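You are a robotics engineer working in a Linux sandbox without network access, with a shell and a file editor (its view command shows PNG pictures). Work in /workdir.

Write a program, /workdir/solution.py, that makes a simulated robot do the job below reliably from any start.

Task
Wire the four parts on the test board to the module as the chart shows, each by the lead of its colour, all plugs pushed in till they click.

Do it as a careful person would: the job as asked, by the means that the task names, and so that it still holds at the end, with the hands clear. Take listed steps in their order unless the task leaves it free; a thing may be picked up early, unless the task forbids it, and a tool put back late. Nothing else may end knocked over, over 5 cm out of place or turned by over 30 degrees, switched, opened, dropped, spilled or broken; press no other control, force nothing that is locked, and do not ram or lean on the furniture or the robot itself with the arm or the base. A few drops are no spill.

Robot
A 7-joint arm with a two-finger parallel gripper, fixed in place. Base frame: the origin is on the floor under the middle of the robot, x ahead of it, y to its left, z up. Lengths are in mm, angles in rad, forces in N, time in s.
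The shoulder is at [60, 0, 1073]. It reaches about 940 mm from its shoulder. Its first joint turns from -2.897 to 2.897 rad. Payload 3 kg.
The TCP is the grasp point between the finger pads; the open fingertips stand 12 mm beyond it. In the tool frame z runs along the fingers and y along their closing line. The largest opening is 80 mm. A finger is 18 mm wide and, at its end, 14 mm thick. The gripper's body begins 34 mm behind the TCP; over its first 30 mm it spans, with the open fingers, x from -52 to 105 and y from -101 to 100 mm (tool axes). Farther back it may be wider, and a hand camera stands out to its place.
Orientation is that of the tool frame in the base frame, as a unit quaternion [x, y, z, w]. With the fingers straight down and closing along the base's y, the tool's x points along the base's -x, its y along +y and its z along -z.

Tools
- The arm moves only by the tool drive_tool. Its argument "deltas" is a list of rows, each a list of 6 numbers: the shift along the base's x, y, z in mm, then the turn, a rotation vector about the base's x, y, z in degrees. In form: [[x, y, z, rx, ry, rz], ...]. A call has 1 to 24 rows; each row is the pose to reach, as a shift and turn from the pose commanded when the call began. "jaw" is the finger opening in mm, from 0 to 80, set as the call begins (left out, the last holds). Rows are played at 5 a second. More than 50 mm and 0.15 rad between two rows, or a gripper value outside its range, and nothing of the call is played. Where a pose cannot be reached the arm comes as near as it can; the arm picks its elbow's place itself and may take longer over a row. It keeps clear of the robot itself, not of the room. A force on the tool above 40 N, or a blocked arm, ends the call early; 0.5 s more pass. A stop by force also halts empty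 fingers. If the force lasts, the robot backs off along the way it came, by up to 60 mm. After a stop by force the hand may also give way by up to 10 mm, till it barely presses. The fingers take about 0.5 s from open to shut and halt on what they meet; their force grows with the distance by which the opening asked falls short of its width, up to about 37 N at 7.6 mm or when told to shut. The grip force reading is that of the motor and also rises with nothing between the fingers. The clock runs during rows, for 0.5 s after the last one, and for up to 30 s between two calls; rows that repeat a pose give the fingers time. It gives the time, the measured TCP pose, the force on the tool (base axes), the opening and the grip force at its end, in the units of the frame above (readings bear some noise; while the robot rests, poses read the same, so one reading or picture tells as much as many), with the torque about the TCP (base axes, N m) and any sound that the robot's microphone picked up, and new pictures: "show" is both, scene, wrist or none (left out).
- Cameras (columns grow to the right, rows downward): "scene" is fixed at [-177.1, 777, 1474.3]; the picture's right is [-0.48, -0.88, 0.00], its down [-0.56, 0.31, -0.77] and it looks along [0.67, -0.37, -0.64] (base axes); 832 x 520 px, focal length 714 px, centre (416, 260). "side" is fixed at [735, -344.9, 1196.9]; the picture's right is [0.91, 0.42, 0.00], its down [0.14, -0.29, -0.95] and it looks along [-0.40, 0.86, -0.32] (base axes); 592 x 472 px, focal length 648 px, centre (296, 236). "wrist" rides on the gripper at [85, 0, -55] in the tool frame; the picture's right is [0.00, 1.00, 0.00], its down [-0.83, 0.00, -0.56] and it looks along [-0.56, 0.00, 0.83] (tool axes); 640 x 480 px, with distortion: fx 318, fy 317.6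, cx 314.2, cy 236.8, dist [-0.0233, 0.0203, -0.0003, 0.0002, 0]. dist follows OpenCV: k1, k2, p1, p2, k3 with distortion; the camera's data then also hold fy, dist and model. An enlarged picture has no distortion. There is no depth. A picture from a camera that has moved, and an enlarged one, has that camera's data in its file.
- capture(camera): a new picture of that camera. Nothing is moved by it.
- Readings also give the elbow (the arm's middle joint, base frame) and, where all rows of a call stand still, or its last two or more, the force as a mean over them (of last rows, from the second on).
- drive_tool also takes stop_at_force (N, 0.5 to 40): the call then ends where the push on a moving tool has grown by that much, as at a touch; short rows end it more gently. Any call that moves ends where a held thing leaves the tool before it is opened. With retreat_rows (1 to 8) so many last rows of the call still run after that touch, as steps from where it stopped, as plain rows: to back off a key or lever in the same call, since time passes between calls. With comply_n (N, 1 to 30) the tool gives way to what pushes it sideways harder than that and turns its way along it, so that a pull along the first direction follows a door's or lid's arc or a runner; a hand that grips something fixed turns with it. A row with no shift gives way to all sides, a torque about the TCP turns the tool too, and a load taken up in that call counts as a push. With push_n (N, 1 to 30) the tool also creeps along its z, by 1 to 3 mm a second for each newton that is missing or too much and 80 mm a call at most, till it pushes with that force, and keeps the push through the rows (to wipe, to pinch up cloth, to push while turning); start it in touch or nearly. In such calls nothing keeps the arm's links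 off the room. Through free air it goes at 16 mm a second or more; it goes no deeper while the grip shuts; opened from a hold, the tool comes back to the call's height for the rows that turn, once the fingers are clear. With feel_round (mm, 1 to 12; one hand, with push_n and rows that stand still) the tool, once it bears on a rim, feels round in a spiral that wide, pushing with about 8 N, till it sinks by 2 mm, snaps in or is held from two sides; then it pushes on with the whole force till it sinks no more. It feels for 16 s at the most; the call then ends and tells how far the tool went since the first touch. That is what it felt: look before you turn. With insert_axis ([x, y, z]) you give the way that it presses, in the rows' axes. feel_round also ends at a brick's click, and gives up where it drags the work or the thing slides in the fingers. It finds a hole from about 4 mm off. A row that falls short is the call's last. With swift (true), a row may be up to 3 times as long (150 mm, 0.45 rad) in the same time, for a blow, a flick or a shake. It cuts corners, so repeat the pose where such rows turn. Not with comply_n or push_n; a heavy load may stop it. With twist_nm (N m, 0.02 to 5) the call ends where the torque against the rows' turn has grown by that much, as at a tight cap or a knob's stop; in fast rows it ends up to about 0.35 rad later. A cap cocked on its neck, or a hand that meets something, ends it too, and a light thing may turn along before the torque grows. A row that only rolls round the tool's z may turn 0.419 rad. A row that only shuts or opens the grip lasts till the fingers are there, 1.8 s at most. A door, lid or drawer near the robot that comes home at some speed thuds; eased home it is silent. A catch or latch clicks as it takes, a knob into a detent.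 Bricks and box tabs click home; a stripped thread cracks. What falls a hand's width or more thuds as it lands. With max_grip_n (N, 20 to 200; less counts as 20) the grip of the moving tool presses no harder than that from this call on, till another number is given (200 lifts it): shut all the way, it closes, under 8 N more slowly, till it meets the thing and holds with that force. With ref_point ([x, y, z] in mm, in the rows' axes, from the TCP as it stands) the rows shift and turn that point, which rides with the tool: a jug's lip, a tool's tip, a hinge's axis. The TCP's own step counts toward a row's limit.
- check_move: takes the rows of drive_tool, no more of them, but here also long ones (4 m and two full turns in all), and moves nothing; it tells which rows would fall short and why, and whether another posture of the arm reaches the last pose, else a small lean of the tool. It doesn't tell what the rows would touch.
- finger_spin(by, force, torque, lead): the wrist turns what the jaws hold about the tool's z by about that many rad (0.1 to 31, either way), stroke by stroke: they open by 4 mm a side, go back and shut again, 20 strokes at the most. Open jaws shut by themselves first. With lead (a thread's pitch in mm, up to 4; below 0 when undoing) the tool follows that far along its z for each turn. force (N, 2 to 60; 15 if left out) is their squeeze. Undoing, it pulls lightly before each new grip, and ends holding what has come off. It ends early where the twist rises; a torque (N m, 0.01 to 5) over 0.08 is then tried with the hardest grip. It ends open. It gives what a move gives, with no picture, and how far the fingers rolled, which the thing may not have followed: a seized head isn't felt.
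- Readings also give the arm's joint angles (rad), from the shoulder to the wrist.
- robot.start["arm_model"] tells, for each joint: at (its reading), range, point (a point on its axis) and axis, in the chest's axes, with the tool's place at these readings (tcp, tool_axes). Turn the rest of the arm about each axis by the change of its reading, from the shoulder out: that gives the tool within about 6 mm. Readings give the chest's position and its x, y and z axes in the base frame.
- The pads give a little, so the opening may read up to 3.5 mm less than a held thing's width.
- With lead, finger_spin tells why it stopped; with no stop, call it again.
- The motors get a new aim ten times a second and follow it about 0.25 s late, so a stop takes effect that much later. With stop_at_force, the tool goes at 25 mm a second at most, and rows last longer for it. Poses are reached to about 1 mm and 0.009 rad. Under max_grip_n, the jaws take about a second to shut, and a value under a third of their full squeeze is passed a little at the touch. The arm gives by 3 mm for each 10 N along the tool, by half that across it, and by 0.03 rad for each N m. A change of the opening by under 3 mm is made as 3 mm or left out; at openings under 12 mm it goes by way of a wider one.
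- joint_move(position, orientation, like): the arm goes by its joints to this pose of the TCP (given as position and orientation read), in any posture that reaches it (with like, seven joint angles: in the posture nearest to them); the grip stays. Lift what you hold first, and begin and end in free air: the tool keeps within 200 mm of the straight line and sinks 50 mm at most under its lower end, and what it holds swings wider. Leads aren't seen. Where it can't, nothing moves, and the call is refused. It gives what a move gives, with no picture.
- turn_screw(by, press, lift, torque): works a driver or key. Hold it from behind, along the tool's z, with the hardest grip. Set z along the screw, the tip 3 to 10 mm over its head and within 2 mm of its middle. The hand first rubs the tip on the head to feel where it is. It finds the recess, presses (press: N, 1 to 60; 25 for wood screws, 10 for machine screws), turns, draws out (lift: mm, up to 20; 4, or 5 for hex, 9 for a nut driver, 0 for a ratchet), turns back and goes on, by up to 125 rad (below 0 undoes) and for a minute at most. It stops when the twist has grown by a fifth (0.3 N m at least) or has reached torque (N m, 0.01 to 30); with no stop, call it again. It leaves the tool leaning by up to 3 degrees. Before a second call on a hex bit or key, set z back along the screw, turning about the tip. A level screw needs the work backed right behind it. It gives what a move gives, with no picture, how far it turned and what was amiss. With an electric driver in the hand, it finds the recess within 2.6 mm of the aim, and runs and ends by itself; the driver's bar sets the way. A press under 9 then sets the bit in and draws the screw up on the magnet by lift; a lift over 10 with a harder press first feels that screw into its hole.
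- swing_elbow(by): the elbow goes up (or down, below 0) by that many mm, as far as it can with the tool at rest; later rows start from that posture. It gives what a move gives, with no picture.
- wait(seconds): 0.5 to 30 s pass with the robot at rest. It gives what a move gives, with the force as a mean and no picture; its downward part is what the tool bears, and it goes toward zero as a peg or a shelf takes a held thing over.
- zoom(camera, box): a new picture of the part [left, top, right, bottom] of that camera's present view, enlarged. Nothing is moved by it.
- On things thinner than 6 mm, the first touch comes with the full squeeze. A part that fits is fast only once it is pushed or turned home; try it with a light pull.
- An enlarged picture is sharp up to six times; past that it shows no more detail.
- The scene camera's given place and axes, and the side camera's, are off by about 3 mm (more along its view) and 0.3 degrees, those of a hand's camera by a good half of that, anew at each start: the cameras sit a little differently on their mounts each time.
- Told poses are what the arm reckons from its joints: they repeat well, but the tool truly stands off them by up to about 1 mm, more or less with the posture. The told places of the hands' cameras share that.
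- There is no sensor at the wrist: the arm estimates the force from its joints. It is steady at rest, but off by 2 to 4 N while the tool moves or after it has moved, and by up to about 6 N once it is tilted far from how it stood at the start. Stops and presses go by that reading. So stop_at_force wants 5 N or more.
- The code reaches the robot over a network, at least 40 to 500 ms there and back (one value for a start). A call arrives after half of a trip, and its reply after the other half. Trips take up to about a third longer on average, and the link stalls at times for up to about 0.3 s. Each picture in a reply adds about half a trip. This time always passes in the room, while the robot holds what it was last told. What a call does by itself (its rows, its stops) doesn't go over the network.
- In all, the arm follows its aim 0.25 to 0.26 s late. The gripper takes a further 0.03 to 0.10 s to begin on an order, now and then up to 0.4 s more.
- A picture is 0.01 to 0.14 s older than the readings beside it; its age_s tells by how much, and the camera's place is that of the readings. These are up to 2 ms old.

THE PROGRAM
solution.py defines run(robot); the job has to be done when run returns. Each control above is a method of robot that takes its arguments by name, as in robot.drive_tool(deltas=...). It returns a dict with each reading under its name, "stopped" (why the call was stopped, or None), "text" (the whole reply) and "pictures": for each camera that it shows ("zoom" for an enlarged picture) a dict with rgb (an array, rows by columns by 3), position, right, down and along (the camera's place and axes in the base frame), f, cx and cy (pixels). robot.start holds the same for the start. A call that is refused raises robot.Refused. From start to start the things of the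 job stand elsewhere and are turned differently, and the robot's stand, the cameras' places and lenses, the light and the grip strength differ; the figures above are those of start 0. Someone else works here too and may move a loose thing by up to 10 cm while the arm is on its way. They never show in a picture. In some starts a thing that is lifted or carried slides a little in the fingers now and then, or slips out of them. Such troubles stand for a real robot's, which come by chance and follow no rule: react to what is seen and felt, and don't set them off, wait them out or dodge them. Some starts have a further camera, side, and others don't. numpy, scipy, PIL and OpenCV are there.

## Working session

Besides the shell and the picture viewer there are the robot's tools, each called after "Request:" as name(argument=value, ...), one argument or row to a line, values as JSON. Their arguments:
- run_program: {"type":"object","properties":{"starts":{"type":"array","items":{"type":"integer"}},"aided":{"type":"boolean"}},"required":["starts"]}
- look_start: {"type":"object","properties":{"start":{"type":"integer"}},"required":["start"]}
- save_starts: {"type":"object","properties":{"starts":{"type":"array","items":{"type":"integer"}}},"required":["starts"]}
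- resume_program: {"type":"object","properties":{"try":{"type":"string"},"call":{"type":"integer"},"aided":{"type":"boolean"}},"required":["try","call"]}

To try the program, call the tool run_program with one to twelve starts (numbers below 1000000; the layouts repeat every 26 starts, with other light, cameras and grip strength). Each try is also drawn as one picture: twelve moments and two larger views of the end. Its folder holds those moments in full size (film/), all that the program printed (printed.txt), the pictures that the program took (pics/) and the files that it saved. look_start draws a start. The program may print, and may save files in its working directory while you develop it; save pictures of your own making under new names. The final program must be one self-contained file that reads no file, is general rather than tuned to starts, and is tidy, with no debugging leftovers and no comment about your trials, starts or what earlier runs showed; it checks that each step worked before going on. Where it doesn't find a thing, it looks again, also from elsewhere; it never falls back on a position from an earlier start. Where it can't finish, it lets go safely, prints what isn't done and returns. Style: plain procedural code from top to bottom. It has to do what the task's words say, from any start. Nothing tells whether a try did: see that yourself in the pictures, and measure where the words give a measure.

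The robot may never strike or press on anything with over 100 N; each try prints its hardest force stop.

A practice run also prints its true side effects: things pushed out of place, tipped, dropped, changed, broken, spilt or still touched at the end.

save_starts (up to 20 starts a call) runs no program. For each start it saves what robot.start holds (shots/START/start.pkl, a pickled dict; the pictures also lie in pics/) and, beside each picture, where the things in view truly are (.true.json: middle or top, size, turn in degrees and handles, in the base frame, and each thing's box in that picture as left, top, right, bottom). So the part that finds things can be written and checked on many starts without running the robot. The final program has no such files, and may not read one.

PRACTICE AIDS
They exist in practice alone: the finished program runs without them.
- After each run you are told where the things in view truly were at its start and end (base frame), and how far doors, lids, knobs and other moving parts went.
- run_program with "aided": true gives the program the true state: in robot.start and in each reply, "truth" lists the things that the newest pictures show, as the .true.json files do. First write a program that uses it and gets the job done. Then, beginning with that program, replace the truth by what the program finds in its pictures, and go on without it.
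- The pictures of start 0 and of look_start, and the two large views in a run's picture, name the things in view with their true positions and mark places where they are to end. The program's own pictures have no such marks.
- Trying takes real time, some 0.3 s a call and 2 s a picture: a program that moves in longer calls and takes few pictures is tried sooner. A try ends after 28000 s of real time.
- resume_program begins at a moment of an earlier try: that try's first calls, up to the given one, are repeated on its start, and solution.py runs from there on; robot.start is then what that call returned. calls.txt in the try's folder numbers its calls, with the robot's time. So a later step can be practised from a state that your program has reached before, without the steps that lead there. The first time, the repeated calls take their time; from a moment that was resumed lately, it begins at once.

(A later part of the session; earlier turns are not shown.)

View /workdir/view/m.png

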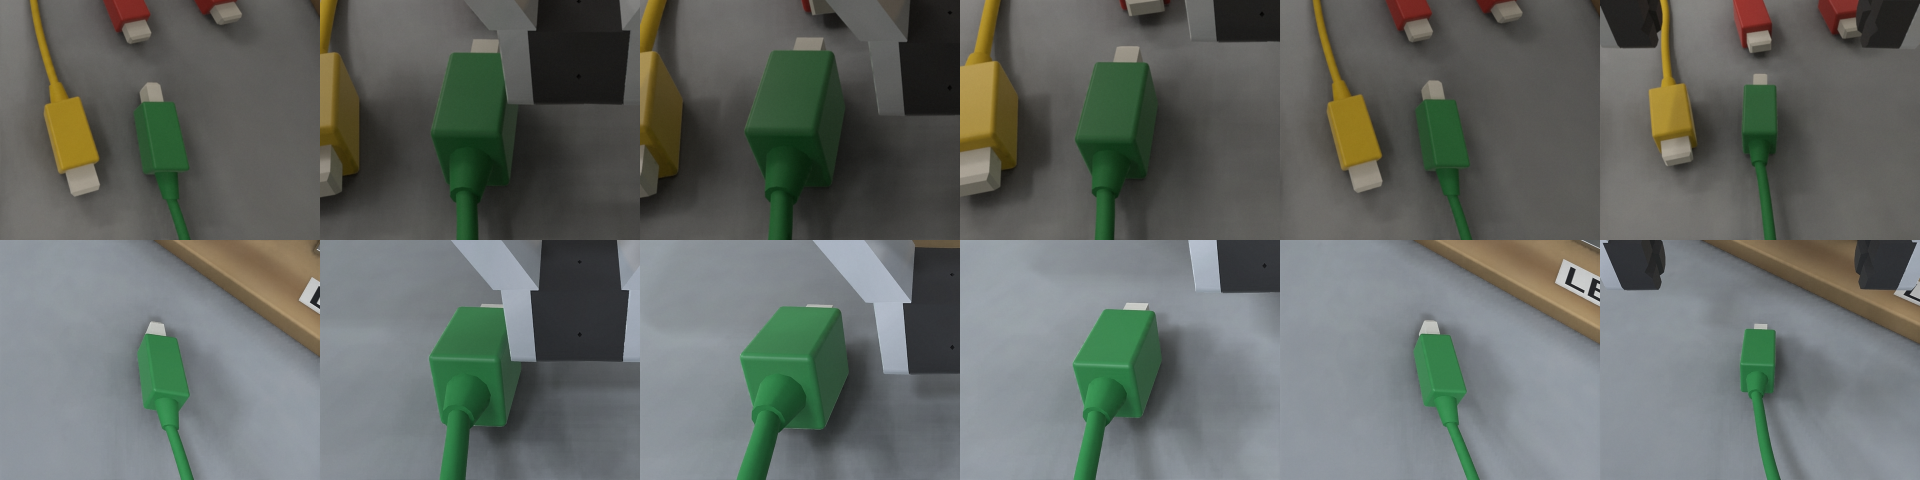

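```bash
cd /workdir && ls && wc -l src/* && cat src/10_head* src/20_motion* src/30_board*
```

```text
dev
pics
runs
shots
solution.py
src
src_v10
src_v11
start0
view
  188 src/10_head.py
  160 src/20_motion.py
  170 src/30_board.py
   79 src/40_chart.py
  240 src/50_plugs.py
  168 src/60_grip.py
   68 src/70_insert.py
  107 src/80_main.py
   29 src/99_dev.py
 1209 total
"""Wire the four parts on the test board to the module, as the chart shows.

The program locates the board and its sockets and reads the chart. Then, plug by
plug, it looks, grips, measures how the plug sits in the fingers, and pushes it
home till it clicks. At the end it inspects every socket.

Poses are [x, y, z, yaw, pitch, roll] in mm and degrees. Once the board is found
they are given in its frame: x into the sockets, y to the left along them, z up
from the table top. The x of the hand and of a plug is the way the nose points.
"""
import itertools
from collections import Counter
from types import SimpleNamespace

import cv2
import numpy as np
from scipy.optimize import least_squares
from scipy.spatial.transform import Rotation

HUES = {"red": (0, 15), "green": (132, 38), "blue": (222, 24), "yellow": (52, 11.5)}  # middle, spread
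COLOURS = tuple(HUES)

# The board: sockets of the module (A to D) and of the parts, along y.
PORT_Y = (63.0, 21.0, -21.0, -63.0)
PART_Y = (255.0, 155.0, -155.0, -255.0)
SOCKET_Z = 42.0
SOCKET_HALF = (6.12, 3.49)
BOARD_FRONT, BOARD_HALF, BOARD_TOP = -42.0, 300.0, 15.0
MODULE_TOP = 69.0
BENCH_HEIGHT = 740.0  # where the search for the board begins

# A plug, from the middle of its body.
BODY_HALF = np.array([13.0, 8.0, 7.0])
NOSE_TIP = 22.0

# The hand.
FLIP = Rotation.from_quat([0, 1, 0, 0])  # from the hand's axes to the tool's
WRIST_MIDDLE = 45.0  # the middle of the yaws that the wrist reaches
PAD_CORNER = (-9.0, 9.45, -9.4)  # the rear, outer, lower corner of a black pad; y from its face
TRAVEL_HEIGHT, CARRY_HEIGHT = 105.0, 75.0

state = SimpleNamespace()


class Trouble(Exception):
    """A step did not work."""


# ---------------------------------------------------------------- geometry

def pose(x=0.0, y=0.0, z=0.0, yaw=0.0, pitch=0.0, roll=0.0):
    return np.array([x, y, z, yaw, pitch, roll], float)


def turn_of(p):
    return Rotation.from_euler("ZYX", p[3:], degrees=True)


def wrap(angle, middle=0.0):
    return (angle - middle + 180.0) % 360.0 - 180.0 + middle


def pose_from(position, turn, near_yaw):
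    angles = turn.as_euler("ZYX", degrees=True)
    return pose(*position, wrap(angles[0], near_yaw), *angles[1:])


def place(frame, points):
    """Points given in a frame, as seen from outside it."""
    return np.asarray(points, float) @ turn_of(frame).as_matrix().T + frame[:3]


def unplace(frame, points):
    return (np.asarray(points, float) - frame[:3]) @ turn_of(frame).as_matrix()


def compose(frame, p):
    return pose_from(place(frame, p[:3]), turn_of(frame) * turn_of(p), frame[3] + p[3])


def relative(frame, p):
    return pose_from(unplace(frame, p[:3]), turn_of(frame).inv() * turn_of(p), p[3] - frame[3])


def grid(*axes):
    return np.stack(np.meshgrid(*axes, indexing="ij"), -1).reshape(-1, len(axes)).astype(float)


def place_level(frames, points):
    """Points placed in each of many level frames [x, y, z, yaw]."""
    yaw = np.radians(frames[:, 3:4])
    x, y, z = points.T
    return frames[:, None, :3] + np.stack([np.cos(yaw) * x - np.sin(yaw) * y,
                                           np.sin(yaw) * x + np.cos(yaw) * y,
                                           z + 0 * yaw], -1)


def unit(v):
    return v / np.linalg.norm(v, axis=-1, keepdims=True)


# ---------------------------------------------------------------- cameras

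def make_view(picture, gains=(1.0, 1.0, 1.0)):
    u, _, vt = np.linalg.svd(np.array([picture[k] for k in ("right", "down", "along")], float))
    return SimpleNamespace(
        image=np.asarray(picture["rgb"], np.float32) * np.float32(gains),
        axes=u @ vt, eye=np.array(picture["position"], float),
        focal=np.array([picture["f"], picture.get("fy", picture["f"])], float),
        centre=np.array([picture["cx"], picture["cy"]], float) - 0.5,
        dist=np.array(picture.get("dist", np.zeros(5)), float), maps={})


def eye_of(view):
    return unplace(state.frame, view.eye)


def pixels_of(view, points):
    q = (points - view.eye) @ view.axes.T
    xy = q[..., :2] / np.maximum(q[..., 2:], 1.0)
    r2 = np.minimum((xy ** 2).sum(-1, keepdims=True), 2.5)
    return view.centre + view.focal * xy * (1 + view.dist[0] * r2 + view.dist[1] * r2 ** 2)


def project(view, points):
    """The pixels of points that are given in the board's frame."""
    return pixels_of(view, place(state.frame, points))


def in_picture(view, pixels, margin=2):
    size = np.array(view.image.shape[1::-1])
    return ((pixels >= margin) & (pixels < size - margin)).all(-1)


def sample(image, pixels, outside=0.0):
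    """The image's values at an array of pixels."""
    flat = np.asarray(pixels, np.float32).reshape(-1, 2)
    padded = np.pad(flat, ((0, -len(flat) % 256), (0, 0))).reshape(-1, 256, 2)
    values = cv2.remap(image, padded, None, cv2.INTER_LINEAR, borderValue=(outside,) * 3)
    return values.reshape(-1, *image.shape[2:])[:len(flat)].reshape(*pixels.shape[:-1], *image.shape[2:])


def plane_points(xs, ys, zs):
    """A grid of points in which one of the three is a single number, laid out as an image."""
    axes = [np.atleast_1d(a) for a in (xs, ys, zs)]
    return grid(*axes).reshape(*(len(a) for a in axes if len(a) > 1), 3)


def brightness(view):
    if "bright" not in view.maps:
        view.maps["bright"] = view.image.mean(2)
    return view.maps["bright"]


def colour_strength(image, colour):
    """How much of a lead's colour each pixel holds, in grey levels."""
    r, g, b = np.moveaxis(image, -1, 0)
    return {"red": r - (g + b) / 2, "green": g - (r + b) / 2,
            "blue": b - (r + g) / 2, "yellow": (r + g) / 2 - b}[colour]


def colour_map(view, colour):
    """From 0 to 1: whether a pixel shows a lead of this colour."""
    if colour not in view.maps:
        hsv = cv2.cvtColor(cv2.GaussianBlur(view.image, (0, 0), 0.7) + 3, cv2.COLOR_RGB2HSV)
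        for name, (hue, spread) in HUES.items():
            in_hue = 0.5 + (spread - np.abs(wrap(hsv[..., 0] - hue))) / 5
            in_saturation = 0.5 + (hsv[..., 1] - 0.33) / 0.14
            view.maps[name] = np.clip(np.minimum(in_hue, in_saturation), 0, 1)
    return view.maps[colour]


def any_lead(view, but=None):
    return np.max([colour_map(view, c) for c in COLOURS if c != but], 0)


def disc(size):
    return cv2.getStructuringElement(cv2.MORPH_ELLIPSE, (size, size))


def peak_at(profile):
    """Where a profile is highest, between its samples."""
    i = int(np.clip(np.argmax(profile), 1, len(profile) - 2))
    a, b, c = profile[i - 1:i + 2]
    return i + (np.clip((a - c) / (2 * (a - 2 * b + c)), -1, 1) if a + c < 2 * b else 0.0)



# ---------------------------------------------------------------- moving and looking

def in_board(p):
    """A pose of the hand, from the base's frame into the board's."""
    p = relative(state.frame, p)
    p[3] = wrap(p[3], WRIST_MIDDLE)
    return p


def hand_in_base():
    return pose_from(state.reply["position"], Rotation.from_quat(state.reply["orientation"]) * FLIP.inv(), 0.0)


def hand():
    """The pose of the hand as last read."""
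    return in_board(hand_in_base())


def force():
    """The force on the hand, in the board's axes."""
    return turn_of(state.frame).inv().apply(state.reply["wrist_force"])


def gap():
    return state.reply["finger_gap"]


def rows_through(path):
    """Poses as rows of drive_tool, which count from the pose last commanded."""
    rows = []
    for p in (compose(state.frame, p) for p in path):
        turn = (turn_of(p) * turn_of(state.aim).inv()).as_rotvec(degrees=True)
        rows.append([float(v) for v in (*(p[:3] - state.aim[:3]), *turn)])
    return rows


def fell_short():
    return any(key.startswith("out of reach") for key in state.reply)


def play(path, **options):
    """One call of drive_tool; False if it was ended early."""
    state.reply = state.robot.drive_tool(deltas=rows_through(path), **options)
    state.clicked |= any(sound in str(state.reply.get("heard")) for sound in ("snap", "click"))
    miss = hand() - path[-1]
    free = np.linalg.norm(force()) < 5
    ended = state.reply["stopped"] or fell_short()
    if ended or np.abs(miss).max() > (2.5 if free else 12):
        state.aim = hand_in_base()
    else:
        state.aim = compose(state.frame, path[-1] + 0.25 * miss * free)
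    note("   play", len(path), options, "->", hand(), "F", force(), "gap", gap(), str(state.reply["stopped"])[:70], state.reply.get("heard"), "SHORT" * fell_short())
    return not ended


def drive(*targets, step=40.0, **options):
    """Move the hand through these poses; False if it was stopped."""
    path = [in_board(state.aim)]
    for target in targets:
        change = target - path[-1]
        count = int(max(np.linalg.norm(change[:3]) / step, np.linalg.norm(change[3:]) / 7.5)) + 1
        path += list(np.linspace(path[-1], target, count + 1)[1:])
    path = path[1:] + path[-1:]
    for last_try in (False, True):
        if all(play(path[i:i + 21], **options) for i in range(0, len(path), 21)):
            return True
        if last_try or not fell_short():
            return False
        state.reply = state.robot.swing_elbow(by=200)
        state.aim = hand_in_base()
        note("ELBOW", state.reply["joint angles"], state.reply["elbow"])
        path = path[np.argmin(np.linalg.norm((path - hand()) * [1, 1, 1, 5, 5, 5], axis=1)):]


def move(*targets, **options):
    """Move the hand through free air."""
    if not drive(*targets, **options):
        raise Trouble("the hand met something on its way")


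def set_jaw(opening):
    play([in_board(state.aim)] * 3, jaw=float(opening))


def lifted(p, z):
    return pose(*p[:2], max(p[2], z), *p[3:])


def travel(target, **options):
    """Go to a pose over everything that stands on the board."""
    here = hand()
    way = [lifted(here, TRAVEL_HEIGHT)] if here[2] < TRAVEL_HEIGHT - 10 else []
    way += [lifted(target, TRAVEL_HEIGHT)] if target[2] < TRAVEL_HEIGHT - 10 else []
    move(*way, target, **options)


def return_to(spot):
    """Go to a spot high over the table, in the posture that the arm first had there."""
    travel(spot, jaw=80.0)
    joints = np.array(state.reply["joint angles"])
    posture = state.postures.setdefault(tuple(spot), joints)
    if np.abs(joints - posture).max() > 0.4:
        state.reply = state.robot.joint_move(position=state.reply["position"], orientation=state.reply["orientation"],
                                             like=posture.tolist())
        state.aim = hand_in_base()
        note("POSTURE", joints, "->", state.reply["joint angles"], hand())


def reachable(*targets):
    way = np.linspace(hand(), targets[0], 4)[1:-1]
    reply = state.robot.check_move(deltas=rows_through([*way, *targets]))
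    note("   check", {k: v for k, v in reply.items() if k not in ("text", "pictures", "truth")})
    return not reply.get("would fall short")


def mount_camera(picture):
    """Note how the hand camera is said to sit on the hand."""
    state.lens, here = make_view(picture), hand_in_base()
    state.lens.eye, state.lens.axes = unplace(here, state.lens.eye), turn_of(here).inv().apply(state.lens.axes)


def hand_view(picture):
    """A view of the hand camera, with the pose that the hand had in it."""
    view = make_view(picture, state.gains)
    turn = Rotation.from_matrix(view.axes.T @ state.lens.axes)
    view.hand = pose_from(view.eye - turn.apply(state.lens.eye), turn, 0.0)
    view.eye += turn.apply(state.camera_shift)
    return view


def look(point=None, width=320):
    """A picture from the hand camera: the whole, or enlarged to so many pixels round a point."""
    if point is None:
        return hand_view(state.robot.capture(camera="wrist")["pictures"]["wrist"])
    size = np.array(state.lens.image.shape[1::-1])
    half = size * width / size[0] / 2
    middle = np.clip(pixels_of(state.lens, unplace(hand(), point)), half, size - half)
    box = [int(v) for v in (*(middle - half), *(middle + half))]
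    return hand_view(state.robot.zoom(camera="wrist", box=box)["pictures"]["zoom"])


def calibrate_camera(views, opening):
    """Find from the open finger pads by how much the hand camera sits off its told place."""
    span = np.arange(-5, 5, 0.05)
    back, tip, half = PAD_CORNER[0], PAD_CORNER[2], opening / 2 + PAD_CORNER[1]

    def edge(patches, sign):
        profile = sum(np.log(sample(brightness(v), pixels_of(state.lens, points)) + 10).mean(1)
                      for v in views for points in patches)
        return span[0] + 0.05 * peak_at(sign * np.convolve(np.gradient(profile), np.hanning(19), "same"))

    left, right = (edge([plane_points(back, side * (half + span), np.linspace(-5, 3, 16))], 1) for side in (1, -1))
    low = edge([plane_points(back, side * (half - np.linspace(4, 7, 12)), tip + span).swapaxes(0, 1)
                for side in (1, -1)], -1)
    seen = np.array([back, (left - right) / 2, tip + low])
    scale = 1 + (left + right) / 2 / half
    state.camera_shift = [back, 0, tip] - state.lens.eye - (seen - state.lens.eye) / scale
    note("camera shift", state.camera_shift, left, right, low)


# ---------------------------------------------------------------- the board

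# Poses of the hand from which it sees the table before the board, and the chart behind it.
LOOKOUTS = [pose(-120, 0, 300, pitch=20), pose(-90, 200, 260, pitch=15), pose(-90, -200, 260, pitch=15),
            pose(-220, 0, 300, pitch=20), pose(-70, 0, 200, pitch=15)]
CHART_SPOTS = [pose(-120, 0, 380, pitch=-30), pose(-80, 80, 330, pitch=-38), pose(-80, -80, 330, pitch=-38),
               pose(-180, 0, 420, pitch=-30)]


def board_match(view, frames):
    """How well the board fits the picture in each level frame: wood, dark module, pale parts."""
    parts = np.array(PART_Y)
    groups = [
        np.vstack([grid([-36, -6], np.linspace(-290, 290, 16), [BOARD_TOP]),
                   grid([-21], [-205, -100, -60, -20, 20, 60, 100, 205], [BOARD_TOP])]),
        np.vstack([grid([-56], np.linspace(-290, 290, 12), [0]), grid([-30, 10], [-320, 320], [0]),
                   grid([-22], np.r_[parts - 15, parts + 15], [BOARD_TOP])]),
        np.vstack([grid([0], [-78, -42, 0, 42, 78], [25, 55]), grid([25], [-78, -42, 0, 42, 78], [69])]),
        np.vstack([grid([12], parts, [58]), grid([-22], parts, [BOARD_TOP])])]
    if "wood" not in view.maps:
        logs = np.log(cv2.GaussianBlur(view.image, (0, 0), 1.2) + 6)
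        r, g, b = np.moveaxis(logs, -1, 0)
        view.maps["wood"] = np.clip(np.min([(r - b) / 0.5, (r - g) / 0.15, (g - b) / 0.25], 0), 0, 1)
        view.maps["log"] = logs.mean(2)
    wood, plain, dark, pale = (project(view, place_level(frames, g)) for g in groups)
    woody = [sample(view.maps["wood"], p).mean(1) for p in (wood, plain, dark)]
    light = [sample(view.maps["log"], p, float(view.maps["log"].mean())).mean(1) for p in (dark, pale)]
    return np.clip(woody[0] - woody[1] - woody[2] / 2, 0, 1) * np.clip(light[1] - light[0], 0, 1.2)


def refine_board(view, frame):
    for step in (8.0, 4.0, 2.0):
        span = np.arange(-3, 4) * step
        frames = frame + grid(span, span, [0], span / 5)
        scores = board_match(view, frames)
        frame = frames[np.argmax(scores)]
    return frame, scores.max()


def search_board(view):
    """The best place for the board within reach, with its sockets towards the robot."""
    spots = grid(np.arange(-600, 950, 14), np.arange(-950, 950, 14), [BENCH_HEIGHT])
    reach = np.hypot(spots[:, 0], spots[:, 1])
    spots = spots[(reach > 350) & (reach < 1000) & in_picture(view, project(view, spots))]
    if not len(spots):
        return None, 0.0
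    bearing = np.degrees(np.arctan2(spots[:, 1], spots[:, 0]))
    best, best_score = None, -1.0
    for skew in range(-48, 49, 3):
        frames = np.c_[spots, bearing + skew]
        scores = board_match(view, frames)
        if scores.max() > best_score:
            best, best_score = frames[np.argmax(scores)], scores.max()
    return refine_board(view, best)


def socket_map(view, y, reach):
    """For shifts (y, z) of a socket, the contrast at the weakest side of its dark opening."""
    step = 0.2
    half_y, half_z = (round(h / step) for h in SOCKET_HALF)
    n = round(reach / step)
    ys, zs = (np.arange(-n - h - 4, n + h + 5) * step for h in (half_y, half_z))
    face = np.log(sample(brightness(view), project(view, plane_points(0, y + ys, SOCKET_Z + zs))) + 8)
    upright, level = cv2.blur(face, (2 * half_z - 5, 2)), cv2.blur(face, (2, 2 * half_y - 5))

    def shifted(image, dy, dz):
        return image[half_y + 4 + dy:, half_z + 4 + dz:][:2 * n + 1, :2 * n + 1]

    sides = [shifted(upright, s * (half_y + 1), 0) - shifted(upright, s * (half_y - 4), 0) for s in (1, -1)]
    sides += [shifted(level, 0, s * (half_z + 1)) - shifted(level, 0, s * (half_z - 4)) for s in (1, -1)]
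    return np.min(sides, 0), np.arange(-n, n + 1) * step


def socket_middle(view, y, z):
    """The middle of a socket's opening on the plane x = 0, from its four edges."""
    across = np.arange(-0.9, 0.91, 0.05)
    middle = np.array([0.0, y, z])
    for axis, other in ((1, 2), (2, 1)):
        edges = []
        for side in (1, -1):
            points = np.tile(middle, (len(across), 15, 1))
            points[..., axis] += side * (SOCKET_HALF[axis - 1] + across[:, None])
            points[..., other] += np.linspace(-0.7, 0.7, 15) * SOCKET_HALF[other - 1]
            profile = sample(brightness(view), project(view, points)).mean(1)
            slope = np.convolve(np.gradient(profile), np.hanning(7), "same")
            edges.append(across[0] + 0.05 * peak_at(slope))
        middle[axis] += (edges[0] - edges[1]) / 2
    return middle


def see_sockets(view, ys, reach):
    """Where the picture shows these sockets, on the plane x = 0. None if one is missing."""
    maps = [socket_map(view, y, reach) for y in ys]
    shifts = maps[0][1]
    together = sum(cv2.dilate(np.clip(m, 0, 0.5), disc(41)) + 0.1 * m for m, _ in maps)
    i, j = np.unravel_index(np.argmax(together), together.shape)
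    near = np.hypot(*np.meshgrid(shifts - shifts[i], shifts - shifts[j], indexing="ij")) < 8
    found = []
    for y, (contrast, _) in zip(ys, maps):
        i, j = np.unravel_index(np.argmax(np.where(near, contrast, -1)), contrast.shape)
        if contrast[i, j] < 0.08:
            return None
        found.append(socket_middle(view, y + shifts[i], SOCKET_Z + shifts[j]))
    return found


def fit_board(sightings):
    """The level frame that puts the sockets where they were seen, and the worst miss."""
    def misses(change):
        frame = pose(*change)
        out = [change / 300]
        for view, y, pixel in sightings:
            point = place(frame, [0, y, SOCKET_Z])
            out.append((project(view, point) - pixel) * np.linalg.norm(point - eye_of(view)) / view.focal)
        return np.concatenate(out)

    fit = least_squares(misses, np.zeros(4))
    return compose(state.frame, pose(*fit.x)), np.abs(fit.fun).max()


def board_pictures():
    """Pictures that may show the board: the fixed cameras', then the hand camera's from all round."""
    for name, picture in state.robot.start["pictures"].items():
        if name != "wrist":
            yield make_view(picture)
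    for bearing in (45, 0, 90, -45):
        state.frame = pose(yaw=bearing)
        move(pose(420, 0, BENCH_HEIGHT + 420), jaw=80.0)
        state.frame = pose()
        yield look()


def measure_sockets():
    """Look closely at all sockets and set the board's frame by them; False if they don't fit."""
    sightings = []
    for (x, z), ys in itertools.product(((-15, 0), (0, 25), (-25, 10)), (PORT_Y, PART_Y[:2], PART_Y[2:])):
        if any(y in ys for _, y, _ in sightings):
            continue
        travel(pose(x, np.mean(ys), TRAVEL_HEIGHT + z), jaw=80.0)
        view = look([-10, np.mean(ys), 35], 400)
        seen = see_sockets(view, ys, 28)
        if seen is not None:
            new = [(view, y, project(view, point)) for y, point in zip(ys, seen)]
            frame, miss = fit_board(sightings + new)
            note("sockets", frame, miss)
            if miss < 1.5:
                state.frame, sightings = frame, sightings + new
    return len(sightings) >= 6


def find_board():
    """Find the board, and on the way tune the hand camera's place and colours."""
    first = hand_view(state.robot.start["pictures"]["wrist"])
    views = [first] if gap() > 79 else []
    for picture in board_pictures():
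        state.frame = pose()
        frame, score = search_board(picture)
        note("board", frame, score)
        if score < 0.3:
            continue
        state.frame, state.gains = pose(*frame), np.ones(3)
        for spot in (CHART_SPOTS[0], LOOKOUTS[0]):
            travel(spot, jaw=80.0)
            views.append(look())
        calibrate_camera(views, gap())
        table = np.median(sample(views[-1].image, project(views[-1], grid(range(-250, -60, 10), range(-250, 250, 10), [0]))), 0)
        state.gains = table.mean() / table
        if measure_sockets():
            return
    raise Trouble("the test board was not found")
```

```bash
cd /workdir && cat src/40_chart* src/50_plugs*
```

```text
# ---------------------------------------------------------------- the chart

def bars_in(view, colour):
    """The ends, left and right, of the longest straight strokes of a colour."""
    own = cv2.morphologyEx(np.uint8(colour_map(view, colour) > 0.4), cv2.MORPH_CLOSE, np.ones((1, 9)))
    _, labels, stats, _ = cv2.connectedComponentsWithStats(own)
    left = project(view, [200, 10, 100]) - project(view, [200, 0, 100])
    bars = []
    for k in 1 + np.flatnonzero(stats[1:, cv2.CC_STAT_WIDTH] > 40):
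        pixels = np.argwhere(labels == k)[:, ::-1]
        middle = pixels.mean(0)
        axes = np.linalg.eigh(np.cov(pixels.T))[1].T
        across, along = axes @ (pixels - middle).T
        if np.ptp(across) < 0.2 * np.ptp(along):
            ends = middle + np.outer([along.min() - 0.5, along.max() + 0.5], axes[1])
            bars.append(ends[np.argsort(-ends @ left)])
    return sorted(bars, key=lambda ends: -np.linalg.norm(ends[1] - ends[0]))[:3]


def chart_rows(view):
    """The colours from the top row down, and the map from (way along a bar, row) to pixels."""
    layout = grid(range(4), [0, 1])[:, ::-1].copy()
    down = project(view, [200, 0, 90]) - project(view, [200, 0, 100])
    for bars in itertools.product(*(bars_in(view, colour) for colour in COLOURS)):
        order = np.argsort([ends.mean(0) @ down for ends in bars])
        ends = np.vstack([bars[i] for i in order])
        mapping = cv2.findHomography(layout, ends)[0]
        if mapping is not None and np.abs(cv2.perspectiveTransform(layout[None], mapping)[0] - ends).max() < 3:
            return [COLOURS[i] for i in order], mapping
    return None, None


def likeness(writing, patch):
    """How well a piece of writing is found in a larger patch, at about its size."""
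    return max(cv2.matchTemplate(patch, cv2.resize(writing, None, fx=fx, fy=fy), cv2.TM_CCOEFF_NORMED).max()
               for fx, fy in grid(np.arange(0.8, 1.21, 0.025), np.arange(0.8, 1.21, 0.1)))


def pair_up(writings, patches):
    """For each writing, the patch that shows the same. None if that is not clear."""
    scores = np.array([[likeness(writing, patch) for patch in patches] for writing in writings])
    partners, ranked = scores.argmax(1), np.sort(scores, 1)
    note("likeness", np.round(ranked[:, -1] * 100), np.round(ranked[:, -2] * 100), partners)
    clear = len(set(partners)) == len(writings) and (ranked[:, -1] > np.maximum(ranked[:, -2] + 0.06, 0.6)).all()
    return partners if clear else None


def chart_wiring(chart, board):
    """For each colour the y of its two sockets, by matching the chart's letters and words to the board's."""
    colours, mapping = chart_rows(chart)
    if colours is None:
        return None

    def on_chart(row, start, end, size):
        patch = grid(row + np.linspace(-0.27, 0.27, size[0]), np.linspace(start, end, size[1]))[:, ::-1]
        return sample(brightness(chart), cv2.perspectiveTransform(patch.reshape(*size, 2).copy(), mapping))

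    def on_board(x, y, z, half_width):
        points = plane_points(x - np.arange(-17, 17, 0.5), y - np.arange(-half_width, half_width, 0.5), z)
        return sample(brightness(board), project(board, points))

    ports = pair_up([on_chart(row, -0.21, -0.03, (30, 34)) for row in range(4)],
                    [on_board(17, y, MODULE_TOP, 20) for y in PORT_Y])
    parts = pair_up([on_chart(row, 1.05, 1.57, (30, 112)) for row in range(4)],
                    [on_board(-21, y, BOARD_TOP, 42) for y in PART_Y])
    if ports is None or parts is None:
        return None
    return {colour: (PORT_Y[i], PART_Y[j]) for colour, i, j in zip(colours, ports, parts)}


def read_chart():
    for spot in CHART_SPOTS:
        travel(spot, jaw=80.0)
        chart = look()
        travel(LOOKOUTS[0])
        wiring = chart_wiring(chart, look())
        if wiring:
            return wiring
    raise Trouble("the chart could not be read")
# ---------------------------------------------------------------- seeing plugs

def body_corners():
    signs = grid([-1, 1], [-1, 1], [-1, 1])
    rounding = unit(grid([0, 1], [0, 1], [0, 1])[1:])
    return (signs[:, None] * (BODY_HALF + 1.2 * (rounding - 1))).reshape(-1, 3)


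def ring(x, radius):
    angles = np.arange(8) * np.pi / 4
    return np.c_[np.full(8, x), radius * np.cos(angles), radius * np.sin(angles)]


BODY = body_corners()
NOSE = np.vstack([grid([13, NOSE_TIP - 2], [-5.5, 5.5], [-3.2, 3.2]), grid([NOSE_TIP], [-4.7, 4.7], [-2.4, 2.4])])
SLEEVE = np.vstack([ring(-13, 5.0), ring(-22, 3.8), ring(-32, 3.8)])


def hull_of(pixels):
    return cv2.convexHull(pixels.astype(np.float32), returnPoints=False).ravel()


def covered(pixels, cover):
    """Which of the pixels lie within the convex outline of the pixels in cover."""
    corners = cover[hull_of(cover)]
    edges = np.roll(corners, -1, 0) - corners
    offsets = pixels[:, None] - corners
    return (edges[:, 0] * offsets[..., 1] - edges[:, 1] * offsets[..., 0] >= 0).all(1)


def outline(view, plug, shape):
    """Points along the outline of a convex piece of a plug, and their outward normals in the picture."""
    pixels = project(view, place(plug, shape))
    hull = hull_of(pixels)
    points, normals = [np.zeros((0, 3))], [np.zeros((0, 2))]
    for i, j in zip(hull, np.roll(hull, -1)):
        count = int(np.linalg.norm(shape[j] - shape[i]) / 0.8)
        if count >= 4:
            points.append(np.linspace(shape[i], shape[j], count + 2)[1:-1])
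            normals.append(np.tile(unit(pixels[j] - pixels[i])[::-1] * [1, -1], (count, 1)))
    return np.vstack(points), np.vstack(normals)


def plug_edges(view, colour, plug, reach, hidden=None):
    """Pair a plug's expected outline with the edges that the picture shows within reach (mm) of it."""
    scale = view.focal[0] / np.linalg.norm(plug[:3] - eye_of(view))
    body, nose, sleeve = (project(view, place(plug, s)) for s in (BODY, NOSE, SLEEVE))
    steps = np.arange(-round(2 * reach * scale) - 6, round(2 * reach * scale) + 7) / 2
    pieces = []
    for shape in (BODY, NOSE):
        points, normals = outline(view, plug, shape)
        pixels = project(view, place(plug, points))
        keep = in_picture(view, pixels, 6)
        if hidden is not None:
            keep &= ~hidden(points)
        if shape is BODY:
            keep &= ~covered(pixels, sleeve)
            if unplace(plug, eye_of(view))[0] > NOSE_TIP:
                keep &= ~covered(pixels, nose)
        else:
            keep &= ~covered(pixels, body) & (points[:, 0] > BODY_HALF[0] + 1)
        points, normals, pixels = points[keep], normals[keep], pixels[keep]
        if not len(points):
            continue
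        along = np.array([-0.3, 0, 0.3])[:, None, None, None] * scale * (normals[:, None, ::-1] * [1, -1])
        scan = pixels[:, None] + steps[:, None] * normals[:, None] + along
        rgb = sample(view.image, scan).mean(0)
        own = sample(colour_map(view, colour), scan).mean(0)
        if shape is BODY:
            signal = colour_strength(rgb, colour)
            edge = np.roll(own, 5, 1) - np.roll(own, -5, 1) > 0.5
        else:
            signal = rgb.mean(-1)
            inner, outer = np.roll(signal, 4, 1), np.roll(signal, -4, 1)
            edge = (inner > 1.05 * outer + 1) & (np.roll(own, 4, 1) < 0.3)
        slope = -cv2.Sobel(signal, cv2.CV_32F, 1, 0, ksize=1)
        slope = cv2.GaussianBlur(slope, (7, 1), 1.2)
        edge &= (slope >= np.roll(slope, 1, 1)) & (slope > np.roll(slope, -1, 1)) & (slope > 0)
        edge[:, :5] = edge[:, -5:] = False
        merit = np.where(edge, slope / (1 + (steps / (reach * scale)) ** 2), 0)
        offsets = np.array([steps[k - 1] + peak_at(s[k - 1:k + 2]) / 2 if k else np.nan
                            for s, k in zip(slope, merit.argmax(1))])
        pieces.append((points, normals / scale, pixels + offsets[:, None] * normals))
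    return pieces


def fit_plug(views, colour, start, slack, frame=None, hidden=None):
    """Fit a plug's pose to its outline in the views, and give the share of the outline that agrees.

    The pose is sought in frame, and is drawn towards start by less the larger the slack is.
    """
    frame = pose() if frame is None else frame
    found = start.copy()
    for reach in (4.0, 3.0, 2.0, 1.5, 1.1, 0.8):
        pairs = [(view, *piece) for view in views
                 for piece in plug_edges(view, colour, compose(frame, found), reach, hidden)]
        if not pairs:
            return found, 0.0

        def misses(p):
            return np.concatenate([((project(view, place(frame, place(p, points))) - seen) * normals).sum(1)
                                   for view, points, normals, seen in pairs])

        for _ in range(3):
            miss = misses(found)
            seen = np.isfinite(miss)
            slopes = np.array([misses(found + 0.01 * e) - miss for e in np.eye(6)]).T[seen] / 0.01
            weighted = slopes.T / (1 + (miss[seen] / (0.2 * reach)) ** 2) ** 2 / (0.4 * reach) ** 2
            found -= np.linalg.solve(weighted @ slopes + np.diag(slack ** -2.0),
                                     weighted @ miss[seen] + (found - start) / slack ** 2)
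    return found, float(np.mean(np.abs(np.nan_to_num(misses(found), nan=9)) < 0.3))


def rest_height(points):
    """The height of what a plug would lie on at these points: the board or the table."""
    on_board = (points[..., 0] > BOARD_FRONT) & (np.abs(points[..., 1]) < BOARD_HALF)
    return np.where(on_board, BOARD_TOP, 0.0)


def along_sight(view, point, z):
    """The point at height z that the view shows at the same pixel."""
    eye = eye_of(view)
    return eye + (point - eye) * (z - eye[2]) / (point[2] - eye[2])


def plug_blobs(view, colour, area):
    """Patches of a lead's colour that are too thick for its cord, as points at a lying plug's height."""
    xs, ys = np.arange(*area[:2], 1.0), np.arange(*area[2:], 1.0)
    pixels = project(view, plane_points(xs, ys, BODY_HALF[2]))
    own = np.uint8(sample(colour_map(view, colour), pixels) > 0.5)
    others = np.uint8(sample(any_lead(view, but=colour), pixels) > 0.3)
    own |= cv2.morphologyEx(own, cv2.MORPH_CLOSE, disc(9)) & cv2.dilate(others, disc(3))
    count, _, stats, middles = cv2.connectedComponentsWithStats(cv2.morphologyEx(own, cv2.MORPH_OPEN, disc(11)))
    return [np.array([xs[0] + middles[k, 1], ys[0] + middles[k, 0], BODY_HALF[2]])
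            for k in range(1, count) if 110 < stats[k, cv2.CC_STAT_AREA] < 2500]


def rough_plug(view, colour, point):
    """The level pose near a point that looks most like a plug, and how much so (0 to 1)."""
    span = np.arange(-12, 13, 2.0)
    frames = np.r_[point, 0] + grid(span, span, [0], np.arange(-180, 180, 7.5))
    own, others = colour_map(view, colour), any_lead(view, but=colour)

    def share(image, *points):
        return sample(image, project(view, place_level(frames, grid(*points)))).mean(1)

    body = share(np.maximum(own, 0.7 * others), [-9, -3, 3, 9], [-5.5, 0, 5.5], [-3, 3])
    sleeve = share(np.maximum(own, 0.5 * others), [-15, -18, -21, -24], [0], [0])
    beside = (share(own, [-8, 0, 8], [-14, 14], [0]) + share(own, [-20], [-10, 10], [0])) / 2
    nose = share(own, [18, 21], [-3, 3], [2])
    pale = share(brightness(view), [17, 20], [-2, 2], [3]) / (share(brightness(view), [17, 26], [-13, 13], [0]) + 1)
    scores = 0.5 * body + 0.3 * sleeve - 0.3 * beside - 0.3 * nose + 0.2 * np.clip((pale - 1) / 0.35, 0, 1)
    return pose(*frames[np.argmax(scores)]), float(scores.max())




def seated_pose(y, short=0.0):
    """The pose of a plug in the socket at y, or so many mm short of it."""
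    return pose(-BODY_HALF[0] - short, y, SOCKET_Z)


def loose_plugs(view, colour):
    """The rough poses of the plugs of a colour that the view shows outside the sockets."""
    taken = [along_sight(view, seated_pose(y)[:3], BODY_HALF[2]) for y in state.seated]
    found = []
    for point in plug_blobs(view, colour, (-360, 130, -420, 420)):
        on_fixture = point[0] > 18 and abs(point[1]) < BOARD_HALF + 20
        if not on_fixture and all(np.linalg.norm(point - other) > 18 for other in taken):
            found.append(rough_plug(view, colour, along_sight(view, point, BODY_HALF[2] + rest_height(point))))
    note("loose", colour, [(p[:4], round(score, 2)) for p, score in found])
    return [p for p, score in sorted(found, key=lambda f: -f[1]) if score > 0.62]


def thickness_map(view, colour, near):
    """How far (mm) each pixel lies within a lead of this colour, for things near a point."""
    scale = view.focal[0] / np.linalg.norm(near - eye_of(view))
    return cv2.distanceTransform(np.uint8(colour_map(view, colour) > 0.5), cv2.DIST_L2, 3) / np.float32(scale)


def close_fit(views, colour, guess):
    """The pose of the plug nearest to a guess, from two close views. None if none is seen."""
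    top, rear = views
    x, y = guess[:2]
    blobs = plug_blobs(top, colour, (x - 55, x + 55, y - 55, y + 55))
    aim = along_sight(top, guess[:3], BODY_HALF[2])
    if not blobs:
        return None
    blob = min(blobs, key=lambda point: np.linalg.norm(point - aim))
    ray = np.array([along_sight(top, blob, z) for z in np.arange(BODY_HALF[2], 85, 1.5)])
    inside = sample(thickness_map(rear, colour, guess[:3]), project(rear, ray))
    rough, _ = rough_plug(top, colour, ray[np.argmax(np.minimum(inside, 8) - 0.03 * ray[:, 2])])
    best, best_share = None, 0.55
    for yaw, pitch, roll in itertools.product((0, 180), (0, 25, -25, 50), (0, 90, 35, -35)):
        start = rough + pose(yaw=yaw, pitch=pitch, roll=roll)
        plug, share = fit_plug(views, colour, start, np.array([10, 10, 8, 30, 20, 20.0]))
        note("  fit", start, "->", plug, share)
        if share > best_share:
            best, best_share = plug, share
        if share > 0.78:
            break
    if best is not None:
        best[3], best[5] = wrap(best[3], WRIST_MIDDLE), (best[5] + 90) % 180 - 90
    return best


def inspect_plug(colour, guess, side):
    """Look at a plug from two near places. Gives its pose and the views."""
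    views = []
    for offset in (pose(55, 55 * side, 100), pose(-3, 0, 60)):
        spot = compose(pose(*guess[:3], np.clip(wrap(guess[3], WRIST_MIDDLE), -115, 195)), offset)
        spot[3] = wrap(spot[3], WRIST_MIDDLE)
        while clearance(spot, 60) < 15:
            spot[2] += 5
        travel(spot, jaw=60.0)
        views.append(look(guess[:3], 300))
    plug = close_fit(views, colour, guess)
    if plug is None:
        state.not_found.append(guess)
        raise Trouble(f"the {colour} plug is not where it was seen")
    return plug, views


def plug_in_hand(view, colour, expected):
    """The held plug's pose in the hand's frame, or None if it can't be made out."""
    here = in_board(view.hand)
    best, best_share = None, 0.6
    for x, z, pitch in itertools.product((0, 5, -5), (0, -4), (0, 20, -20)):
        start = expected + pose(x=x, z=z, pitch=pitch)

        def behind_pads(points):
            return (np.abs(points[:, 1]) > 6) & (np.abs(place(start, points)[:, 0] - 3) < 12)

        held, share = fit_plug([view], colour, start, np.array([4, 0.7, 4, 2, 12, 6.0]), here, behind_pads)
        note("  held", start, "->", held, share)
        if share > best_share:
            best, best_share = held, share + 0.05
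        if share > 0.8:
            break
    return best
```

```bash
cd /workdir && cat src/60_grip*
```

```text
# ---------------------------------------------------------------- gripping

# What the hand must keep clear of: x from, x to, y from, y to, top.
FIXTURES = [(-2000, 2000, -2000, 2000, 0), (BOARD_FRONT, 88, -BOARD_HALF, BOARD_HALF, BOARD_TOP),
            (0, 73, -89, 89, MODULE_TOP), (40, 73, -89, 89, 80), (125, 400, -450, 450, 270),
            *(box for y in PART_Y for box in ((0, 25, y - 15, y + 15, 58), (25, 88, y - 25, y + 25, 70),
                                              (30, 60, y - 13, y + 13, 81)))]
HAND_BODY = np.vstack([grid(np.linspace(-32, 32, 5), np.linspace(-101, 101, 35), [34]),
                       grid([42, 52], [-20, -7, 7, 20], [34]), grid(np.linspace(-120, -60, 7), [-22, 0, 22], [42])])
FINGER_SECTION = np.array([(0, -12), (7, -12), (14, -12), (14, -3), (14, 6), (20, 14), (26, 22)], float)


def clearance(p, opening):
    """How far the hand in this pose stays from the table and the board; the body counts 2 mm less."""
    fingers = np.array([(x, side * (opening / 2 + y), z) for x in (-9, 9) for side in (1, -1) for y, z in FINGER_SECTION])
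    boxes = np.array(FIXTURES + [(-35, 0, y - 8, y + 8, SOCKET_Z + 7) for y in state.seated], float).T

    def distance(points):
        x, y, z = place(p, points).T[..., None]
        return np.max([boxes[0] - x, x - boxes[1], boxes[2] - y, y - boxes[3], z - boxes[4]], 0).min()

    return min(distance(fingers), distance(HAND_BODY) - 2)


def hand_for(plug, held):
    """The hand's pose that brings a held plug to a pose."""
    p = compose(plug, relative(held, pose()))
    p[3] = wrap(p[3], WRIST_MIDDLE)
    return p


def can_insert(held, y, margin=0.4):
    return clearance(hand_for(seated_pose(y), held), 18) > margin


def cords_round(views, colour, plug):
    """Points near a plug at which both views show the core of a cord or of another plug."""
    span = np.arange(-36, 37, 1.5)
    points = grid(plug[0] + span, plug[1] + span, np.arange(2, plug[2] + 22, 1.5))
    local = unplace(plug, points)
    points = points[(np.abs(local[:, 1]) > BODY_HALF[1] + 1) & (points[:, 2] > rest_height(points))]
    filled = np.zeros(len(points), bool)
    for name in COLOURS:
        shown, possible = [], []
        for view in views:
            pixels = project(view, points)
            on_plug = np.any([covered(pixels, project(view, place(plug, s))) for s in (1.08 * BODY, SLEEVE)], 0)
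            behind = on_plug & (points[:, 2] < plug[2] + BODY_HALF[2])
            shown.append((sample(thickness_map(view, name, plug[:3]), pixels) > 1.0) & ~(on_plug & (name == colour)))
            possible.append(shown[-1] | behind)
        filled |= np.all(possible, 0) & np.any(shown, 0)
    return points[filled]


def grips_on(plug, along, yaw, pitch, roll, quarter):
    """Grips of one kind, from the deepest up: how far the hand rides above the plug, its pose, the opening, the hold."""
    upright = compose(plug, pose(roll=quarter))
    opening = 2 * BODY_HALF[2 if quarter else 1] + 6 + 0.15 * abs(roll)
    slanted = compose(upright, pose(along, 0, 0, yaw, pitch, roll))
    slanted[3] = wrap(slanted[3], WRIST_MIDDLE)
    highest = min(14.5, 16.5 - 0.14 * abs(roll))
    if clearance(compose(slanted, pose(z=highest)), opening) < 1:
        return
    for rise in np.arange(8, highest + 0.1, 0.8):
        grip = compose(slanted, pose(z=rise))
        if clearance(grip, opening) >= 1:
            squared = compose(pose(roll=quarter), compose(pose(along, 0, 0, yaw, pitch), pose(z=rise)))
            yield rise, grip, opening, relative(squared, pose())


def plan_grip(plug, cords, y):
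    """The best way to take a plug for the socket at y: hand pose, opening and the plug's pose in the hand."""
    def awkwardness(along, yaw, pitch, roll, quarter):
        return 0.4 * abs(along + 3) + 0.3 * abs(pitch + 10) + 0.2 * abs(roll) + 0.06 * (abs(yaw) + abs(quarter))

    kinds = itertools.product((-3, 0, 3, -6, -9, -12, 7, 11), (0, 180), (-10, 0, -20, 15, -30, 30, -45),
                              (0, 7, -7, 11, -11, 14, -14, 17, -17, 21, -21, 27, -27), (0, -np.copysign(90, plug[5])))
    best, in_reach = (np.inf,), {}
    for kind in sorted(kinds, key=lambda kind: awkwardness(*kind)):
        if awkwardness(*kind) + 8 > best[0]:
            break
        for rise, grip, opening, held in grips_on(plug, *kind):
            x, across, z = unplace(grip, cords).T
            in_the_way = np.sum((np.abs(x) < 11.5) & (np.abs(across) < opening / 2 + 16) & (z > -14.5))
            cost = awkwardness(*kind) + rise + 6 * np.log1p(in_the_way / 4) + 12 * (not can_insert(held, y, 2))
            cost += 8 * sum(np.linalg.norm(grip - other) < 5 for other in state.failed_grips)
            if cost < best[0]:
                turn = tuple(np.round(grip[3:] / 15))
                if turn not in in_reach:
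                    in_reach[turn] = reachable(compose(grip, pose(z=30)), grip)
                if in_reach[turn]:
                    best = cost, grip, opening, held
                    note("    plan", cost, kind, rise, in_the_way)
    if len(best) == 1:
        raise Trouble("there is no way to grip the plug where it lies")
    return best[1:]


def holding(held):
    """Whether the opening is that of a plug held this way."""
    return -1.7 < gap() - 2 * BODY_HALF[1 if abs(held[5]) < 45 else 2] < 0.4


def let_go():
    """Open the fingers a little and draw them out."""
    set_jaw(max(gap(), 2 * BODY_HALF[1]) + 9)
    move(compose(hand(), pose(z=40)), step=20)


def take(grip, opening, held):
    """Close the fingers on a plug."""
    state.failed_grips.append(grip)
    move(compose(grip, pose(z=28)), jaw=float(opening))
    drive(grip, step=4, stop_at_force=9)
    if np.linalg.norm(hand()[:3] - grip[:3]) > 2.8:
        move(compose(grip, pose(z=40)))
        raise Trouble("the fingers did not get down to the plug")
    set_jaw(0)
    if not holding(held):
        let_go()
        raise Trouble("the fingers did not close on the plug's sides")
    state.failed_grips.pop()


def carry(held, *targets):
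    if not drive(*targets, step=25) or not holding(held):
        raise Trouble("the plug was lost or held back on the way")


def places_at_ease(mate, side):
    """Level poses for a plug that leave its cord in a plain U from the plug at its other end, and their strain."""
    bend = compose(pose(*mate[:2], BODY_HALF[2], mate[3]), pose(-132, 25 * side))
    for opened in range(0, 131, 10):
        yield compose(compose(bend, pose(yaw=opened * side)), pose(132, 25 * side)), opened / 10


def rest_place(job, held):
    """A clear place to lay the held plug, where its cord won't twist it and it can be gripped well."""
    places = [(pose(min(job.plug[0], -125) - back, job.plug[1], BODY_HALF[2], np.clip(wrap(job.plug[3]), -90, 90)), 30)
              for back in (0, 30, 60)]
    if job.mate is not None:
        toward = seated_pose(job.y) if job.mate[2] > SOCKET_Z - 5 else job.plug
        side = np.copysign(1, unplace(job.mate, toward[:3])[1])
        places += list(places_at_ease(job.mate, side))
        places += [(p, strain + 15) for p, strain in places_at_ease(job.mate, -side)]
    others = any_lead(state.overview, but=job.colour)
    patch = grid(range(-24, 25, 2), range(-28, 29, 2), [-4])

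    def cost(p, strain):
        usable = p[0] > -300 and abs(p[1]) < 330 and all(-115 < wrap(p[3] - yaw, WRIST_MIDDLE) < 195 for yaw in (0, held[3]))
        usable = usable and clearance(pose(*p[:2], 15, p[3] - held[3]), 26) > 1
        crowd = sample(others, project(state.overview, place(p, patch))).mean()
        repeats = sum(np.linalg.norm(p[:2] - other[:2]) < 40 for other in state.laid)
        return strain + 200 * crowd + 12 * repeats + 1000 * (not usable)

    return min(places, key=lambda option: cost(*option))[0]


def lay_down(job, held):
    """Put the held plug on the table, to be taken anew."""
    spot = rest_place(job, held)
    state.laid.append(spot)
    lowest = min(place(held, np.vstack([BODY, NOSE]))[:, 2].min(), -12)
    spot = pose(*spot[:2], 2 - lowest, wrap(spot[3] - held[3], WRIST_MIDDLE))
    note("lay down at", spot)
    if drive(lifted(hand(), CARRY_HEIGHT), lifted(spot, CARRY_HEIGHT), spot + pose(z=10), step=25):
        drive(spot, step=3, stop_at_force=7)
    let_go()
```

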